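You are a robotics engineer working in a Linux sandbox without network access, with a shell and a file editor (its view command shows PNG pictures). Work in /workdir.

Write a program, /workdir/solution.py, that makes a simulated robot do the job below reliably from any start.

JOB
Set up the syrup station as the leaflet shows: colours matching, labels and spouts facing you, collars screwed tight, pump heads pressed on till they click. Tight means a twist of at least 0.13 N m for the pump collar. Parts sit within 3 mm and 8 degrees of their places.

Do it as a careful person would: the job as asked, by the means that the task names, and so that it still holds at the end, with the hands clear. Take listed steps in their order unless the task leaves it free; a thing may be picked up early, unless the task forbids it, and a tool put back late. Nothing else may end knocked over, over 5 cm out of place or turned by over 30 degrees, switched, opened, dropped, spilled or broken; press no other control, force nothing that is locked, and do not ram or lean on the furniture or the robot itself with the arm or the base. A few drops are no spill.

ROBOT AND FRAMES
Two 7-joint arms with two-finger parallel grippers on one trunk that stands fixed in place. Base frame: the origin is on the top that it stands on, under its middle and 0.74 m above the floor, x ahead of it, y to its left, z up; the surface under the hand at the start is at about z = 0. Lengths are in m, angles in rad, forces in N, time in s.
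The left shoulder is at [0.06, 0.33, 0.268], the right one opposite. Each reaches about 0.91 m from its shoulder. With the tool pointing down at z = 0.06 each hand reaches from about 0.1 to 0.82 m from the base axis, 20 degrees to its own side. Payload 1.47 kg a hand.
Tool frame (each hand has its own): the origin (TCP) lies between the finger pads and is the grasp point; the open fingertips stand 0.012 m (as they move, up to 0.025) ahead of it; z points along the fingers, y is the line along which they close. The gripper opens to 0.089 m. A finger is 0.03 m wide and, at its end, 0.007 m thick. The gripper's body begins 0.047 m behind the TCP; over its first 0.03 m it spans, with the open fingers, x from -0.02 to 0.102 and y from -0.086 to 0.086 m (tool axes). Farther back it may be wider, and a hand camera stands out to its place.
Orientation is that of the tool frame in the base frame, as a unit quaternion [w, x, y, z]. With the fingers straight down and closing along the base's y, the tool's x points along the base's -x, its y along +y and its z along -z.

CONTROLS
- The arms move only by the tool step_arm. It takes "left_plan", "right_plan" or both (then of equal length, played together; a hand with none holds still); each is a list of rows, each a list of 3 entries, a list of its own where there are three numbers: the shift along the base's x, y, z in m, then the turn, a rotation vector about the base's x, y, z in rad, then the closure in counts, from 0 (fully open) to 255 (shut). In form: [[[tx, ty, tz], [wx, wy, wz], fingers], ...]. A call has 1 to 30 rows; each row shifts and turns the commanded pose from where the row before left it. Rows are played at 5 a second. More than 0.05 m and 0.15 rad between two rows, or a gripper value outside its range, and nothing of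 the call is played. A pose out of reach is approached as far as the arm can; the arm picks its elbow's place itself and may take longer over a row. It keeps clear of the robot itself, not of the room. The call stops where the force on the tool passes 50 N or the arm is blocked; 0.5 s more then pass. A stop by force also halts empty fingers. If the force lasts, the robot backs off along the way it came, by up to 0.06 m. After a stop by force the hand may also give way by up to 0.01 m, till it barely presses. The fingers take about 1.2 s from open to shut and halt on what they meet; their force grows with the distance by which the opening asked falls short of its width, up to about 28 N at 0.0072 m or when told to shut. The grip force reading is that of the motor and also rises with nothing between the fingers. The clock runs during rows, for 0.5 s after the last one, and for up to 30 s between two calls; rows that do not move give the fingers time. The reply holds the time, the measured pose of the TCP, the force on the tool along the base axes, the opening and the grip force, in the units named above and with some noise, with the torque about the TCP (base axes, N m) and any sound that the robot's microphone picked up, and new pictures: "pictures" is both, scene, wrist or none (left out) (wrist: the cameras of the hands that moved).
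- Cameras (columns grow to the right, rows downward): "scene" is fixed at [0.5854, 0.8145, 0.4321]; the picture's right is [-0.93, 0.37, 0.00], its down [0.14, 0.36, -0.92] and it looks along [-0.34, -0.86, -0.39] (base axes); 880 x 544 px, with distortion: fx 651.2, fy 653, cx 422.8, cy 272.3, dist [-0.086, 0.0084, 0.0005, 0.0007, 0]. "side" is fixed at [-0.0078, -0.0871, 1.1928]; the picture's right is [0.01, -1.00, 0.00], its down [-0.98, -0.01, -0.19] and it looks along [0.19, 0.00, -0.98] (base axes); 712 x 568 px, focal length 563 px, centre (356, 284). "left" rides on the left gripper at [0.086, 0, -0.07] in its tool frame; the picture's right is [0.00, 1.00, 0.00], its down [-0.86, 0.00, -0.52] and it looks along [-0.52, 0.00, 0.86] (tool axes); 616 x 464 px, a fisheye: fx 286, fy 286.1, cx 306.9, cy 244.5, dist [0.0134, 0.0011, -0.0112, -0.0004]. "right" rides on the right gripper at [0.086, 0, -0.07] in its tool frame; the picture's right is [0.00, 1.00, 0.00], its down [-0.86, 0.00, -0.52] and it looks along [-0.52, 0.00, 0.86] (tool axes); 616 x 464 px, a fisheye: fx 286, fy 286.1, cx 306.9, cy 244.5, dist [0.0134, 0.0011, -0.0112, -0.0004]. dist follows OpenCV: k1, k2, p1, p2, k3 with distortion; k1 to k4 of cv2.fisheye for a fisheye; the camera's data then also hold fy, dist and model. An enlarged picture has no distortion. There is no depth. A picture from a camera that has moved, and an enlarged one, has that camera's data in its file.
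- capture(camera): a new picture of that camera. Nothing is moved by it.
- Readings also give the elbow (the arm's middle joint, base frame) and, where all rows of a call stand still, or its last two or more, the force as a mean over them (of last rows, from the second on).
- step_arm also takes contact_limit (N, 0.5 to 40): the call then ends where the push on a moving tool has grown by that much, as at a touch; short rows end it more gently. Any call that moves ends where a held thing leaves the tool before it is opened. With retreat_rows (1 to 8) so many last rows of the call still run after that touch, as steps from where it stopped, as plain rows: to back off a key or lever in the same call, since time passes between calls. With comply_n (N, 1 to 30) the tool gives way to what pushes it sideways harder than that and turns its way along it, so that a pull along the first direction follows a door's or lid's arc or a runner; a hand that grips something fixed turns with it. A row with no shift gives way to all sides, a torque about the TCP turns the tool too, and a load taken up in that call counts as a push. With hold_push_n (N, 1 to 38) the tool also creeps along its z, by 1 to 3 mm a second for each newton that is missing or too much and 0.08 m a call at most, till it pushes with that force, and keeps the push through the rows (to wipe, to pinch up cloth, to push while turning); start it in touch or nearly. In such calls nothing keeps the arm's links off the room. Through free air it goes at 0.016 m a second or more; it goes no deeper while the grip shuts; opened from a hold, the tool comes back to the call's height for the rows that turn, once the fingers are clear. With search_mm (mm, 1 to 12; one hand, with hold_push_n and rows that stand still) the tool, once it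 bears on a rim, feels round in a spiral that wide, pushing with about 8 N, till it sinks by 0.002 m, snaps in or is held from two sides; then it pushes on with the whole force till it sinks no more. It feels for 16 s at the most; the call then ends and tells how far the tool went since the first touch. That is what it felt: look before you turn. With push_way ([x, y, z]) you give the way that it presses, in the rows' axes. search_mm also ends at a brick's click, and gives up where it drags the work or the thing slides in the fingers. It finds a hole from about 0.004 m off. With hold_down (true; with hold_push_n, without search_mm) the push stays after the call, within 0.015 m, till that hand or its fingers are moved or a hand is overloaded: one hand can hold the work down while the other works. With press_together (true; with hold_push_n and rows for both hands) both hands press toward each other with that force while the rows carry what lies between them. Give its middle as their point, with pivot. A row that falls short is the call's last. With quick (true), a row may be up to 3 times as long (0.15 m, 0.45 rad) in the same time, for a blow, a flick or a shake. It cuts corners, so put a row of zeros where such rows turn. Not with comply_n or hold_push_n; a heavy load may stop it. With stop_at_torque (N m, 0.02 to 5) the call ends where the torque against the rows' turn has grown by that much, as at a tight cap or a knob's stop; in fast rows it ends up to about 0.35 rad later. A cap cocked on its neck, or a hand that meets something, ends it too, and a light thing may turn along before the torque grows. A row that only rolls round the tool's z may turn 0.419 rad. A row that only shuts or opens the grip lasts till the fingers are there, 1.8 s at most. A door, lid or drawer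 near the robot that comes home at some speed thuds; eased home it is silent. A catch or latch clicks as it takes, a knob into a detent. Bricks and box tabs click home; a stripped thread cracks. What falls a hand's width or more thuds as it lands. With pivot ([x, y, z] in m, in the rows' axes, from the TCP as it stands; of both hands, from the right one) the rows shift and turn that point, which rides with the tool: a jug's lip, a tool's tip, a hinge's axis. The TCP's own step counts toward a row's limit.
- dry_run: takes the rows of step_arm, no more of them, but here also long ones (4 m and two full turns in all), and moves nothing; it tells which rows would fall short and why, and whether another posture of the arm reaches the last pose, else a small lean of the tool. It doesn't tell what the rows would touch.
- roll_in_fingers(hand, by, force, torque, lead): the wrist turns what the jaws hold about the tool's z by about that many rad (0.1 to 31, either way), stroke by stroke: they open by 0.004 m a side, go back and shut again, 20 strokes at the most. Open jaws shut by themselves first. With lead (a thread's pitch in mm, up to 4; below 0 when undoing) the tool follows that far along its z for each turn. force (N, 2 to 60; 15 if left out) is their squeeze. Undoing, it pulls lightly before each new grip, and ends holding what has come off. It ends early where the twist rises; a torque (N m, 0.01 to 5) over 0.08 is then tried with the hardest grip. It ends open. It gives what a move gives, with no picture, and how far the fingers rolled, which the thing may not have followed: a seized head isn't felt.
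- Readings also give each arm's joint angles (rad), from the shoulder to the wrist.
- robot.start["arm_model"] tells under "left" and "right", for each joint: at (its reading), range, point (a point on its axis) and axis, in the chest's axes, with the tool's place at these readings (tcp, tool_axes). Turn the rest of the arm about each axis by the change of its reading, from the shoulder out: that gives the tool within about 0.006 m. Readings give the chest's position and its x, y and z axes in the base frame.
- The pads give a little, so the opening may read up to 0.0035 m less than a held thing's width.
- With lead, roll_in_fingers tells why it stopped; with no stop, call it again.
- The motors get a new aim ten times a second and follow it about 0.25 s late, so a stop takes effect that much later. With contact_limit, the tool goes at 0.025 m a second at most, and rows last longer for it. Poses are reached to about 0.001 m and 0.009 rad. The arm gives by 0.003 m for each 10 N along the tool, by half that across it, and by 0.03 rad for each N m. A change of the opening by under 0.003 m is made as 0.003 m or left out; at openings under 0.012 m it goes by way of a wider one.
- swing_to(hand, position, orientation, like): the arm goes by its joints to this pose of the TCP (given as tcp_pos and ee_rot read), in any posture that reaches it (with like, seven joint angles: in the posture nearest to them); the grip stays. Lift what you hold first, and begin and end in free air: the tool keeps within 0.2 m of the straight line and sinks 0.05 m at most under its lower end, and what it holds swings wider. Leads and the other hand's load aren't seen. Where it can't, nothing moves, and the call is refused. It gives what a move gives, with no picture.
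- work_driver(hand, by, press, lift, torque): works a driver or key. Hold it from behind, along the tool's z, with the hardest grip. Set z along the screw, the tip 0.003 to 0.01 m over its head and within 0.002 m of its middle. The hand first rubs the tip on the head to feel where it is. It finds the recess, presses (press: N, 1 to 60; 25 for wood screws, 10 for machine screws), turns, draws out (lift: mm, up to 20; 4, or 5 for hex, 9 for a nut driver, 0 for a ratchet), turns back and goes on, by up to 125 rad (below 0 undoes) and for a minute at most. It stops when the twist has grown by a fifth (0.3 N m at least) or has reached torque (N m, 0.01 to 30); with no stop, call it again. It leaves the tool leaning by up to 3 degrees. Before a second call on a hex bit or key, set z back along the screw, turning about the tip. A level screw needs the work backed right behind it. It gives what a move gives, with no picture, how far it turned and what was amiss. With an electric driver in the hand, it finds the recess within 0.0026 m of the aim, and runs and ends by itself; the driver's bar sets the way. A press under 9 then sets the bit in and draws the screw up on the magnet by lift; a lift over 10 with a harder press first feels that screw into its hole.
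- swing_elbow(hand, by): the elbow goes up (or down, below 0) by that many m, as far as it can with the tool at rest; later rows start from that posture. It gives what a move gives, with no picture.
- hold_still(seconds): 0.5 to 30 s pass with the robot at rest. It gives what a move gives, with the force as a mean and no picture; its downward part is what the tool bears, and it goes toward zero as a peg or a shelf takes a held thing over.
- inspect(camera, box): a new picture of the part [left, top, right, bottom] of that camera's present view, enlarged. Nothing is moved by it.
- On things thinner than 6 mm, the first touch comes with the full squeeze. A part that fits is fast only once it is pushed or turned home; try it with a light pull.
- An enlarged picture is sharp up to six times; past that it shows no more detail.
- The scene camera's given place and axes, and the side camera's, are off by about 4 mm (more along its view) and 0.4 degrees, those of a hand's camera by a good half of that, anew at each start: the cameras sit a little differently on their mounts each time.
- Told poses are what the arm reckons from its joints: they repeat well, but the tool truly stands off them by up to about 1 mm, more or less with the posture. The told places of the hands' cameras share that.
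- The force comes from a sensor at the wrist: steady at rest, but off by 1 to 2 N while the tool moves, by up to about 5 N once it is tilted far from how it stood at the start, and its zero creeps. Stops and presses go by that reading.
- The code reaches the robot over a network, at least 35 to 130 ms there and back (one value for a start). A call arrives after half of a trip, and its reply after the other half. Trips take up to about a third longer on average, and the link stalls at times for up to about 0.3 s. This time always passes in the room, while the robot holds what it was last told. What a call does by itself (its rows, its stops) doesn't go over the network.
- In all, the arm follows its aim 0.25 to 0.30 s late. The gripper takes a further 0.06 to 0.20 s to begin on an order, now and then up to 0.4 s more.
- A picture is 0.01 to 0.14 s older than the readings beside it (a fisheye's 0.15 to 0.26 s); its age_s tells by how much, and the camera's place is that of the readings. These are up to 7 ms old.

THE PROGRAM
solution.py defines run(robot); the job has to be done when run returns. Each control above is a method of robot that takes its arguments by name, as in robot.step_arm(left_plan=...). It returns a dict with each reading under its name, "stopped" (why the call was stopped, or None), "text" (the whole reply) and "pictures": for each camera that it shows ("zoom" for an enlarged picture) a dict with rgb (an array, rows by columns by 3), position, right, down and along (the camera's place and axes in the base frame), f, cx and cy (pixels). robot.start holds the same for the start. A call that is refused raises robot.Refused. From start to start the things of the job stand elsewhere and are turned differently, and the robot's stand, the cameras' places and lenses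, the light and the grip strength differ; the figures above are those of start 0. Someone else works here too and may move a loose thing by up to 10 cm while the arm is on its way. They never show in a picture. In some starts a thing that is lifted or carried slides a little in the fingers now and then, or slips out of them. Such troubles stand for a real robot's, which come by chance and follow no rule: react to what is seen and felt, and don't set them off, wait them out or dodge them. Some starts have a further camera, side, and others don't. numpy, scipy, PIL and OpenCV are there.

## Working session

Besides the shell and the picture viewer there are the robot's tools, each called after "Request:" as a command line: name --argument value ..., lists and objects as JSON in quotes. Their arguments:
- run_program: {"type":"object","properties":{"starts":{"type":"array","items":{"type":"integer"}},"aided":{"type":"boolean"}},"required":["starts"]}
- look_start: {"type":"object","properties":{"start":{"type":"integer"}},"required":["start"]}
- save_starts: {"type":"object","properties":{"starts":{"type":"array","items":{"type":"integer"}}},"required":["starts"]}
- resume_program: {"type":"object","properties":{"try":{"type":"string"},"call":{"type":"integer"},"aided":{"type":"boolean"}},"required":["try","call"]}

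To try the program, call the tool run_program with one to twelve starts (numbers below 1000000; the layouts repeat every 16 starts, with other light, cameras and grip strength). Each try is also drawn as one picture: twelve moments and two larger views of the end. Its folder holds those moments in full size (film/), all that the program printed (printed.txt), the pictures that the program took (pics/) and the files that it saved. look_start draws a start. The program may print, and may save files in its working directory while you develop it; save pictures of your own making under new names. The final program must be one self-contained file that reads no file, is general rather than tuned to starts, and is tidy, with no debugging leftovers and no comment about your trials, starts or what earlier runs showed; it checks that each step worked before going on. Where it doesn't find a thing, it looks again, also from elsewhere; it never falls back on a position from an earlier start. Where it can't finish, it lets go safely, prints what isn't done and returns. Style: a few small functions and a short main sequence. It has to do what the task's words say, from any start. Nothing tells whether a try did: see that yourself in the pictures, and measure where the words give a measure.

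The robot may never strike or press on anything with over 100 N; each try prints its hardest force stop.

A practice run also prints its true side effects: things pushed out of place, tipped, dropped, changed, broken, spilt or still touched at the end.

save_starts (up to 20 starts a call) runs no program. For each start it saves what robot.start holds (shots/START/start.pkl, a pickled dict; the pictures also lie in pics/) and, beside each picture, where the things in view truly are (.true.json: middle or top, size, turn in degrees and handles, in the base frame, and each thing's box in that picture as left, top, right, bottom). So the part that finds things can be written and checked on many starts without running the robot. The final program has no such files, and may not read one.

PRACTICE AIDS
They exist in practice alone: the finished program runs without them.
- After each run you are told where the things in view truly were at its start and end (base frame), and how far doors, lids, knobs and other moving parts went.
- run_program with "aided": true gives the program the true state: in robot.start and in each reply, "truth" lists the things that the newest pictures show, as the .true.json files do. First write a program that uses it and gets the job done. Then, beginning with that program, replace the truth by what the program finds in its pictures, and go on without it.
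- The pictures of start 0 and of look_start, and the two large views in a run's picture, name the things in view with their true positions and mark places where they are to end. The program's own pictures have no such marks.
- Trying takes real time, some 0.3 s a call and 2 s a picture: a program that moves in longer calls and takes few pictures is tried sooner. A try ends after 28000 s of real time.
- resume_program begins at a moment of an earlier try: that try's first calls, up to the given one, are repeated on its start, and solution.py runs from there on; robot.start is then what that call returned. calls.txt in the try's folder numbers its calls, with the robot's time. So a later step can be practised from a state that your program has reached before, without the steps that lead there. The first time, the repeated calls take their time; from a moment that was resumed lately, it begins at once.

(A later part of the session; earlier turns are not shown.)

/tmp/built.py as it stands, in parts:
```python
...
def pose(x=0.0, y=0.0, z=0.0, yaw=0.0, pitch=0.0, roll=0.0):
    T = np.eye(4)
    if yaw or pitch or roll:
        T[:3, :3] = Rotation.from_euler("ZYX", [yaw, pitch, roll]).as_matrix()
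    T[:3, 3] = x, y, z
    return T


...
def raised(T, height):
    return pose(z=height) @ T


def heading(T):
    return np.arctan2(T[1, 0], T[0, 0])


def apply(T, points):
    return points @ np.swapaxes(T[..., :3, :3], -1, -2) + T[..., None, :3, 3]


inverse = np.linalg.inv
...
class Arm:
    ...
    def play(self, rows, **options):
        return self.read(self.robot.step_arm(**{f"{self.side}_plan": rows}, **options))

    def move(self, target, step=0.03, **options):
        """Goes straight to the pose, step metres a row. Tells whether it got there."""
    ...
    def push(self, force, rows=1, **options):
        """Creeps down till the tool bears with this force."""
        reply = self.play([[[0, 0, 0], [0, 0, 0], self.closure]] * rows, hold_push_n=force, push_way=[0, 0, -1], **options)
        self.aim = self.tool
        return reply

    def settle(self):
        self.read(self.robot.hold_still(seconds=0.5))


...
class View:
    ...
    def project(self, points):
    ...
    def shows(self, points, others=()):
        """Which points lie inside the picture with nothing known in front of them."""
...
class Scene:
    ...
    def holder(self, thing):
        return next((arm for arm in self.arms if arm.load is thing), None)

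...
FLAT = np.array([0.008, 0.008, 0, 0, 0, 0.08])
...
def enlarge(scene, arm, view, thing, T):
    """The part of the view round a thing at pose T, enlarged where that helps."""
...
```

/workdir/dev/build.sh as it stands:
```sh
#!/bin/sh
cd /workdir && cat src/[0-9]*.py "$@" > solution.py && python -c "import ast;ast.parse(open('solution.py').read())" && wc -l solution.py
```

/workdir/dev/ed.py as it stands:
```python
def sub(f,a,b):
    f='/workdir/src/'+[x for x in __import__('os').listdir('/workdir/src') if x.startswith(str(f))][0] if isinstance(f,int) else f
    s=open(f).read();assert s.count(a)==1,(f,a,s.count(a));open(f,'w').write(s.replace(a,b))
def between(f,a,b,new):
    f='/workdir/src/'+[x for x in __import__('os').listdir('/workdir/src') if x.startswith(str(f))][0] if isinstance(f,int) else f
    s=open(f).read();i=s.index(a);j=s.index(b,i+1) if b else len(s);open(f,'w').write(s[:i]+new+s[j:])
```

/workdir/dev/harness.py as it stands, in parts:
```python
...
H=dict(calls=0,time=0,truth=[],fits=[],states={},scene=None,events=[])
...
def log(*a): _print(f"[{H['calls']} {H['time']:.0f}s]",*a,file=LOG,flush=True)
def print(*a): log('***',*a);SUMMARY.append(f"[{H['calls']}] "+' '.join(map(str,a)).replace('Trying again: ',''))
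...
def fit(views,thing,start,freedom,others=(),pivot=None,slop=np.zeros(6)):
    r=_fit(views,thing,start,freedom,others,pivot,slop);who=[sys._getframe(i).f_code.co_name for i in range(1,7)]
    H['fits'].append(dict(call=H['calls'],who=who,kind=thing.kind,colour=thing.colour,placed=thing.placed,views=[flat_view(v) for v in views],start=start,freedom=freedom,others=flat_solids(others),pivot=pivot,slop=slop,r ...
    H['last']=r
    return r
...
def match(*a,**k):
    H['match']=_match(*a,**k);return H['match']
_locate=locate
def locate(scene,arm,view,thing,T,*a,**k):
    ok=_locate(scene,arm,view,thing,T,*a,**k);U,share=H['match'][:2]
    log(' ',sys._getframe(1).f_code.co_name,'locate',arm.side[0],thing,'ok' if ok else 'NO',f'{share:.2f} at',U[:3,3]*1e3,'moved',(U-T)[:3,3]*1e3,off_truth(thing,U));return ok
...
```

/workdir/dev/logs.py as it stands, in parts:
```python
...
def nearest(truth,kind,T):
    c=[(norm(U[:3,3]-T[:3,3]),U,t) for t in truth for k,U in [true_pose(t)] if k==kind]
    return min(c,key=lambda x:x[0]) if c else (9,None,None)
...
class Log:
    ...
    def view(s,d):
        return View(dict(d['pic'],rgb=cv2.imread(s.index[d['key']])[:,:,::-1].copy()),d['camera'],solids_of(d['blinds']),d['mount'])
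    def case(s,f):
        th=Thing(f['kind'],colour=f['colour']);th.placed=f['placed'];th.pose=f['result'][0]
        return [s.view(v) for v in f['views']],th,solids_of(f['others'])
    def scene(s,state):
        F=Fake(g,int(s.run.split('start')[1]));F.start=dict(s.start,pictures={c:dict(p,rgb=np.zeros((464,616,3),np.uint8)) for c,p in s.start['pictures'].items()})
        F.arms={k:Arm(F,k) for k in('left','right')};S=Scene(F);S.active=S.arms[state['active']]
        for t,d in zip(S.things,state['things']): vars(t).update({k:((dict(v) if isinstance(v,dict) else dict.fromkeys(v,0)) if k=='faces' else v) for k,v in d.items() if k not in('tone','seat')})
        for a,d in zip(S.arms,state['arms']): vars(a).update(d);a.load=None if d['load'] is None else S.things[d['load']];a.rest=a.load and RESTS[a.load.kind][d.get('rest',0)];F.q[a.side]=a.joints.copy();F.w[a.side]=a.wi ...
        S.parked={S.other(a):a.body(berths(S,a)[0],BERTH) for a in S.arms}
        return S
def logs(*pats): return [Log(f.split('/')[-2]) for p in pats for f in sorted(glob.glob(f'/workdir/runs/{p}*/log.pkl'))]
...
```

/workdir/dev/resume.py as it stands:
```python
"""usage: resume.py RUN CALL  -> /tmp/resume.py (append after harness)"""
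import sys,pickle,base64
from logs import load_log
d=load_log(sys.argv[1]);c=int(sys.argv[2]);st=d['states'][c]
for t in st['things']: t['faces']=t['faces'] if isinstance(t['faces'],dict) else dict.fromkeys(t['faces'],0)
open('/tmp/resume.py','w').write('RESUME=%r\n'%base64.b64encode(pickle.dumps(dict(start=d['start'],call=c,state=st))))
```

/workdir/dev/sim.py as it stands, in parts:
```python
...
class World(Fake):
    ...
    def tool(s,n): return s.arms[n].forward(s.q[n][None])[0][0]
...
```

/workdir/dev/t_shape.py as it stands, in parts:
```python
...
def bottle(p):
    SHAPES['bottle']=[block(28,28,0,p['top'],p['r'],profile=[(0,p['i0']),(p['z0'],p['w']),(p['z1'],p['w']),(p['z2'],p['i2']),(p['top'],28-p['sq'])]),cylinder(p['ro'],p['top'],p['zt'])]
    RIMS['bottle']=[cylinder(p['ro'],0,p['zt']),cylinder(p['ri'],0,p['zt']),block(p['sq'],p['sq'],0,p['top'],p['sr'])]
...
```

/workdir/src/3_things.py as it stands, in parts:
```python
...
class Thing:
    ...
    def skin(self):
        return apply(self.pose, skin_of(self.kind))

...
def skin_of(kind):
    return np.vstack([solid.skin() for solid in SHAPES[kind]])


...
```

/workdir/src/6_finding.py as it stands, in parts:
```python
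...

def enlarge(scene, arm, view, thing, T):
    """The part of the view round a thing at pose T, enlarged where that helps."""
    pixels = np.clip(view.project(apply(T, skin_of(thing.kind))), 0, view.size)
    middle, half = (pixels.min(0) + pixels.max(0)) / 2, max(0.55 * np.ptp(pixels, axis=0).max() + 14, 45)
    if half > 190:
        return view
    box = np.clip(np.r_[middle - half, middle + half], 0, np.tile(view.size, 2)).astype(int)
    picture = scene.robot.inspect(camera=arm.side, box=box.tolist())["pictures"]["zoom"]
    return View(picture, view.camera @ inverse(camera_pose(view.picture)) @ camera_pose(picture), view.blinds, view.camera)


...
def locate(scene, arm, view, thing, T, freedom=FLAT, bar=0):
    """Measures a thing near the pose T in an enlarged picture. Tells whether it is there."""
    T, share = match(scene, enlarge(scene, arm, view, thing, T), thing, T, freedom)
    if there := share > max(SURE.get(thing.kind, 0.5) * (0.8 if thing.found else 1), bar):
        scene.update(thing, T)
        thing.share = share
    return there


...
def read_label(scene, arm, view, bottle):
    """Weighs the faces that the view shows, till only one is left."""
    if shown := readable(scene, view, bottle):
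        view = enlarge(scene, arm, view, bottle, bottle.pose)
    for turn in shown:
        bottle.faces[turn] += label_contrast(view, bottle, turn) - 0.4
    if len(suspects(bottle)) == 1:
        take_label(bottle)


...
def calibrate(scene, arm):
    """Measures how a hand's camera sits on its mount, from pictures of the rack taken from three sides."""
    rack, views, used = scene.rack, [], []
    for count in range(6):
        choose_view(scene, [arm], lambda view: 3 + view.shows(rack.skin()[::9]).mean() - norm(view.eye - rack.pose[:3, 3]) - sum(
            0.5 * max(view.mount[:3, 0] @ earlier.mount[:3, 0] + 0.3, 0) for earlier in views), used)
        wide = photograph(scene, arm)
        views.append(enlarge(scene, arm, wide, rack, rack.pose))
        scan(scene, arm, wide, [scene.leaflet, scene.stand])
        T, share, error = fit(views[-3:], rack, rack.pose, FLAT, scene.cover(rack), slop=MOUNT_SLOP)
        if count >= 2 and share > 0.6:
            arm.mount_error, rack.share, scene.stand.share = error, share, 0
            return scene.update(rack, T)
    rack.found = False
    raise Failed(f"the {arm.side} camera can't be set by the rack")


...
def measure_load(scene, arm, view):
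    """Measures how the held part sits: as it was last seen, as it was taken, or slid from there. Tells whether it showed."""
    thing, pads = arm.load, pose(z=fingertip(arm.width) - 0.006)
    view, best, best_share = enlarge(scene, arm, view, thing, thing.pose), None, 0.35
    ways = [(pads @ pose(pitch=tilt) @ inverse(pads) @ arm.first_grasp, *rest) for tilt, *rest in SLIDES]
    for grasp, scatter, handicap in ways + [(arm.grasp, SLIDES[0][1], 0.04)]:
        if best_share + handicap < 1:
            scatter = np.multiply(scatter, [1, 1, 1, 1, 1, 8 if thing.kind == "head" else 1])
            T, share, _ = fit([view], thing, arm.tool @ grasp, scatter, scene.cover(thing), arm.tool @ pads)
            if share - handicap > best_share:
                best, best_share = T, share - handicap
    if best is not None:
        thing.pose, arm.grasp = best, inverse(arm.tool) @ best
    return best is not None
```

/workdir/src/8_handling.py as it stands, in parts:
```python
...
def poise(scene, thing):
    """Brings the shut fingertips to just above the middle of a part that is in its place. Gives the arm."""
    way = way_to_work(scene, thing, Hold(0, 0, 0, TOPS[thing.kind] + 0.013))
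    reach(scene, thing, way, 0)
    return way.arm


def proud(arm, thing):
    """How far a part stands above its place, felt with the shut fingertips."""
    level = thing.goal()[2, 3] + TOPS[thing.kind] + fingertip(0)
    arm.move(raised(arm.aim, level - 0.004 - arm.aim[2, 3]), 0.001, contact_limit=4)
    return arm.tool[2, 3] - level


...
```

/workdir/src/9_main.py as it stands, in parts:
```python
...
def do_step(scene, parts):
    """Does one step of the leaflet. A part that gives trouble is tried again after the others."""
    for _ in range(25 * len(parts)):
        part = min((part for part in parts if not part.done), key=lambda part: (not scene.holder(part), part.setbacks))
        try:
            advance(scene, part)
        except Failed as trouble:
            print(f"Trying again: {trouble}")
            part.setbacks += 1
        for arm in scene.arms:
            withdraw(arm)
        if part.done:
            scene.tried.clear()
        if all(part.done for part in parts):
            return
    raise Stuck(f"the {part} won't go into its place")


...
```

```bash
. /workdir/dev/env; cd /workdir/dev; python - <<'EOF'
from ed import *
sub(6,'''def enlarge(scene, arm, view, thing, T):
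    """The part of the view round a thing at pose T, enlarged where that helps."""
    pixels = np.clip(view.project(apply(T, skin_of(thing.kind))), 0, view.size)
''','''def enlarge(scene, arm, view, points):
    """The part of the view round these points, enlarged where that helps."""
    pixels = np.clip(view.project(points), 0, view.size)
''')
sub(6,'''    T, share = match(scene, enlarge(scene, arm, view, thing, T), thing, T, freedom)
''','''    view = enlarge(scene, arm, view, apply(T, SWEEP if thing.kind == "head" else skin_of(thing.kind)))
    T, share = match(scene, view, thing, T, freedom)
    if thing.kind == "head" and 0.35 < share < 0.85 and abs(T[2, 2]) > 0.7:
        T, share = trace_spout(scene, view, thing, T, share)
''')
sub(6,'''def locate(scene''','''def trace_spout(scene, view, head, T, share):
    """Tries a head's spout all round: its disc suits the picture whichever way that points."""
    starts = [start for start in T @ SPOUT_TURNS if view.shows(apply(start, SPOUT), scene.cover(head)).mean() > 0.7]
    fits = [fit([view], head, start, FLAT * [0.3, 0.3, 0, 0, 0, 1.5], scene.cover(head))[:2] for start in starts]
    return max([(T, share)] + [result for result in fits if result[1] > share + 0.05], key=lambda result: result[1])


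def locate(scene''')
sub(6,'''PALM = ''','''SPOUT = np.linspace([-0.018, 0, 0.02], [-0.048, 0, 0.02], 10)
SPOUT_TURNS = np.array([pose(yaw=yaw) for yaw in np.arange(14) * np.pi / 7])
SWEEP = np.vstack([*apply(SPOUT_TURNS, SPOUT), skin_of("head")])
PALM = ''')
sub(6,'view = enlarge(scene, arm, view, bottle, bottle.pose)','view = enlarge(scene, arm, view, bottle.skin())')
sub(6,'enlarge(scene, arm, wide, rack, rack.pose)','enlarge(scene, arm, wide, rack.skin())')
sub(6,'enlarge(scene, arm, view, thing, thing.pose), None','enlarge(scene, arm, view, thing.skin()), None')
sub('/workdir/dev/harness.py','''_locate=locate''','''_trace_spout=trace_spout
def trace_spout(*a,**k):
    H['match']=_trace_spout(*a,**k);return H['match']
_locate=locate''')
EOF
cat > /tmp/t6.py <<'EOF'
import sys,time;sys.path.insert(0,'/workdir/dev')
from logs import *
class Sc:
    def cover(s,*a): return s.o
S=Sc();n=0;t0=time.time()
for L in logs('024_start[12367]'):
    seen=set()
    for f in L.fits:
        if f['kind']=='head' and 'locate' in f['who'] and f['call'] not in seen:
            seen.add(f['call']);fs=[x for x in L.fits if x['call']==f['call'] and x['kind']=='head' and 'locate' in x['who']];f=max(fs,key=lambda x:x['result'][1]);T,q,_=f['result']
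            if .35<q<.85:
                vs,th,S.o=L.case(f);U,p=trace_spout(S,vs[0],th,T,q);d,V,t=nearest(f['truth'],'head',T);n+=1
                if p>q and V is not None: print(L.run,f['call'],f['who'][3:5],f'{q:.2f}->{p:.2f} d {d*1e3:.0f} yaw err {np.degrees(heading(inverse(V)@T)):.0f} -> {np.degrees(heading(inverse(V)@U)):.0f}')
print(n,time.time()-t0)
EOF
python /tmp/t6.py
```

```text
024_start1 771 ['locate', 'check'] 0.63->0.91 d 2 yaw err 13 -> -0
024_start1 783 ['locate', 'reach'] 0.50->0.87 d 2 yaw err 13 -> 1
024_start1 797 ['locate', 'check'] 0.47->0.80 d 3 yaw err 13 -> 0
024_start2 634 ['locate', 'check'] 0.52->0.59 d 4 yaw err -0 -> 0
024_start2 772 ['locate', 'check'] 0.62->0.79 d 2 yaw err -1 -> 1
024_start7 51 ['locate', 'look_for'] 0.61->0.88 d 2 yaw err 166 -> -1
024_start7 238 ['locate', 'scan'] 0.60->0.88 d 2 yaw err 167 -> -1
024_start7 330 ['locate', 'scan'] 0.49->0.83 d 1 yaw err 167 -> -0
024_start7 695 ['locate', 'review'] 0.54->0.89 d 2 yaw err 166 -> -1
024_start7 768 ['locate', 'reach'] 0.55->0.73 d 1 yaw err 166 -> -0
024_start7 795 ['locate', 'check'] 0.54->0.76 d 6 yaw err 167 -> 1
024_start7 810 ['locate', 'reach'] 0.45->0.62 d 5 yaw err 167 -> -102
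024_start7 936 ['locate', 'reach'] 0.49->0.57 d 4 yaw err 167 -> -64
47 51.28824830055237
```

```bash
. /workdir/dev/env; cd /workdir/dev; python - <<'EOF'
from ed import *
sub(6,'if result[1] > share + 0.05]','if result[1] > max(share + 0.05, 0.65)]')
EOF
python resume.py 024_start3 762; cat > /tmp/exp.py <<'EOF'

def press(scene, head):
    arm = poise(scene, head);top=arm.aim
    for name in ('comply','servo','plain'):
        proud(arm, head);log('VARIANT',name,arm.tool[:3,3]*1e3,arm.force);start=arm.tool;f0=arm.force
        try:
            for force in (8, 16, 22, 28, 33, 38, 38):
                if name=='comply': r=arm.push(force, 8, comply_n=1.5)
                elif name=='plain': r=arm.push(force, 8)
                else:
                    d=(start-arm.tool)[:2,3]+0.00025*(arm.force-f0)[:2]
                    r=arm.play([[[d[0]/2,d[1]/2,0],[0,0,0],arm.closure]]*2+[[[0,0,0],[0,0,0],arm.closure]]*6,hold_push_n=force,push_way=[0,0,-1]);arm.aim=arm.tool
                log('   turn',np.degrees(Rotation.from_matrix(arm.tool[:3,:3]@start[:3,:3].T).as_rotvec()),'torque',np.array(r[arm.side+'_torque'])*10)
        except scene.robot.Refused as e: log('refused',e)
        arm.move(raised(arm.aim, 0.035), 0.005);log('after',(arm.tool-arm.aim)[:3,3]*1e3);arm.settle();arm.aim=arm.tool;arm.move(top,0.005)
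    raise KeyboardInterrupt
EOF
cd ..; dev/build.sh dev/harness.py /tmp/resume.py /tmp/exp.py
```

```text
1769 solution.py
```

Request:
resume_program --try "024_start3" --call 762 --aided true

```text
start 3: the program ran to its end; ended at 1301 s after 0 calls; force stops 0; side effects: none; picture: runs/025_start3/film.png
truly, at the start (base frame, m): drip pan middle [0.193, 0.282, 0.008], turned -91.0 degrees; drip grate middle [0.3, 0.341, 0.01], turned -100.0 degrees; small grenadine bottle middle [0.416, 0.273, 0.061], turned 19.0 degrees; syrup pump middle [0.356, -0.214, 0.076], turned -92.0 degrees; small mint bottle middle [0.039, 0.106, 0.061], turned -15.0 degrees; syrup pump middle [0.353, -0.289, 0.076], turned -92.0 degrees; small lemon bottle middle [0.548, 0.407, 0.061], turned 117.0 degrees; syrup pump middle [0.35, -0.364, 0.076], turned -92.0 degrees; pump collar middle [0.138, 0.016, 0.009], turned 52.0 degrees; pump head middle [0.362, -0.461, 0.014], turned -58.0 degrees; pump collar middle [0.432, -0.187, 0.009], turned 36.0 degrees; pump head middle [0.244, -0.262, 0.024], turned -78.0 degrees; pump collar middle [0.172, 0.095, 0.009], turned 30.0 degrees; pump head middle [0.464, 0.078, 0.014], turned 148.0 degrees; pump stand middle [0.288, -0.286, 0.05], turned -92.0 degrees; syrup rack middle [0.312, 0.0, 0.021], turned -90.0 degrees
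truly, at the end (base frame, m): drip pan middle [0.27, -0.002, 0.018], turned 90.0 degrees; drip grate middle [0.271, -0.002, 0.024], turned 90.0 degrees; small grenadine bottle middle [0.346, 0.087, 0.071], turned -90.0 degrees; syrup pump middle [0.346, 0.087, 0.107], turned -60.0 degrees; small mint bottle middle [0.347, -0.001, 0.071], turned -89.0 degrees; syrup pump middle [0.347, 0.0, 0.107], turned -16.0 degrees; small lemon bottle middle [0.347, -0.089, 0.071], turned -88.0 degrees; syrup pump middle [0.348, -0.089, 0.107], turned -61.0 degrees; pump collar middle [0.347, -0.089, 0.129], turned 10.0 degrees; pump head middle [0.323, 0.087, 0.178], turned -91.0 degrees; pump collar middle [0.346, 0.087, 0.129], turned 58.0 degrees; pump head middle [0.324, -0.001, 0.179], turned -89.0 degrees; pump collar middle [0.347, -0.001, 0.129], turned -15.0 degrees; pump head middle [0.464, 0.078, 0.014], turned 148.0 degrees; syrup rack middle [0.312, -0.001, 0.021], turned -90.0 degrees; leaflet middle [0.629, -0.015, 0.133], turned -91.0 degrees
[762] Traceback (most recent call last):
  File "solution.py", line 1746, in run
    for parts in S.steps: do_step(S,parts)
                          ~~~~~~~^^^^^^^^^
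  File "solution.py", line 1590, in do_step
    part = min((part for part in parts if not part.done), key=lambda part: (not scene.holder(part), part.setbacks))
ValueError: min() iterable argument is empty
```

```bash
. /workdir/dev/env; cd /workdir/dev; python - <<'EOF'
from ed import *
sub(9,'''        part = min((part for part in parts if not part.done), key=lambda part: (not scene.holder(part), part.setbacks))
''','''        part = min(parts, key=lambda part: (part.done, not scene.holder(part), part.setbacks))
        if part.done:
            return
''')
sub(9,'''        if all(part.done for part in parts):
            return
''','')
EOF
cd ..; dev/build.sh dev/harness.py /tmp/resume.py /tmp/exp.py
```

```text
1769 solution.py
```

Request:
resume_program --try "024_start3" --call 762 --aided true

```text
start 3: the program ran to its end; ended at 3676 s after 1284 calls; force stops 0; side effects: none; picture: runs/026_start3/film.png
truly, at the start (base frame, m): drip pan middle [0.193, 0.282, 0.008], turned -91.0 degrees; drip grate middle [0.3, 0.341, 0.01], turned -100.0 degrees; small grenadine bottle middle [0.416, 0.273, 0.061], turned 19.0 degrees; syrup pump middle [0.356, -0.214, 0.076], turned -92.0 degrees; small mint bottle middle [0.039, 0.106, 0.061], turned -15.0 degrees; syrup pump middle [0.353, -0.289, 0.076], turned -92.0 degrees; small lemon bottle middle [0.548, 0.407, 0.061], turned 117.0 degrees; syrup pump middle [0.35, -0.364, 0.076], turned -92.0 degrees; pump collar middle [0.138, 0.016, 0.009], turned 52.0 degrees; pump head middle [0.362, -0.461, 0.014], turned -58.0 degrees; pump collar middle [0.432, -0.187, 0.009], turned 36.0 degrees; pump head middle [0.244, -0.262, 0.024], turned -78.0 degrees; pump collar middle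 [0.172, 0.095, 0.009], turned 30.0 degrees; pump head middle [0.464, 0.078, 0.014], turned 148.0 degrees; pump stand middle [0.288, -0.286, 0.05], turned -92.0 degrees; syrup rack middle [0.312, 0.0, 0.021], turned -90.0 degrees
truly, at the end (base frame, m): drip pan middle [0.27, -0.002, 0.018], turned 90.0 degrees; drip grate middle [0.271, -0.002, 0.024], turned 90.0 degrees; small grenadine bottle middle [0.346, 0.065, 0.079], turned -90.0 degrees; syrup pump middle [0.346, 0.042, 0.108], turned -54.0 degrees; small mint bottle middle [0.348, -0.004, 0.073], turned -90.0 degrees; syrup pump middle [0.347, -0.006, 0.109], turned -16.0 degrees; small lemon bottle middle [0.347, -0.088, 0.071], turned -89.0 degrees; syrup pump middle [0.348, -0.089, 0.107], turned -62.0 degrees; pump collar middle [0.347, -0.088, 0.129], turned 9.0 degrees; pump head middle [0.248, 0.296, 0.009], turned -128.0 degrees; pump collar middle [0.346, 0.029, 0.125], turned 52.0 degrees; pump head middle [0.325, -0.01, 0.175], turned -89.0 degrees; pump collar middle [0.348, -0.008, 0.131], turned -16.0 degrees; pump head middle [0.326, -0.089, 0.173], turned -89.0 degrees; syrup rack middle [0.312, -0.001, 0.021], turned -90.0 degrees
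the pump can't be made out under the red head | [1455] the pump can't be made out under the red head | [1473] the pump can't be made out under the red head | [1546] the red head does not sit right | [1576] no longer in its place: red head | [1619] no longer in its place: red head | [1661] no longer in its place: red head | [1702] no longer in its place: red head | [1745] no longer in its place: red head | [1788] no longer in its place: red head | [1830] no longer in its place: red head | [1874] no longer in its place: red head | [1917] no longer in its place: red head | [1960] no longer in its place: red head | [2004] no longer in its place: red head | [2046] no longer in its place: red head
```

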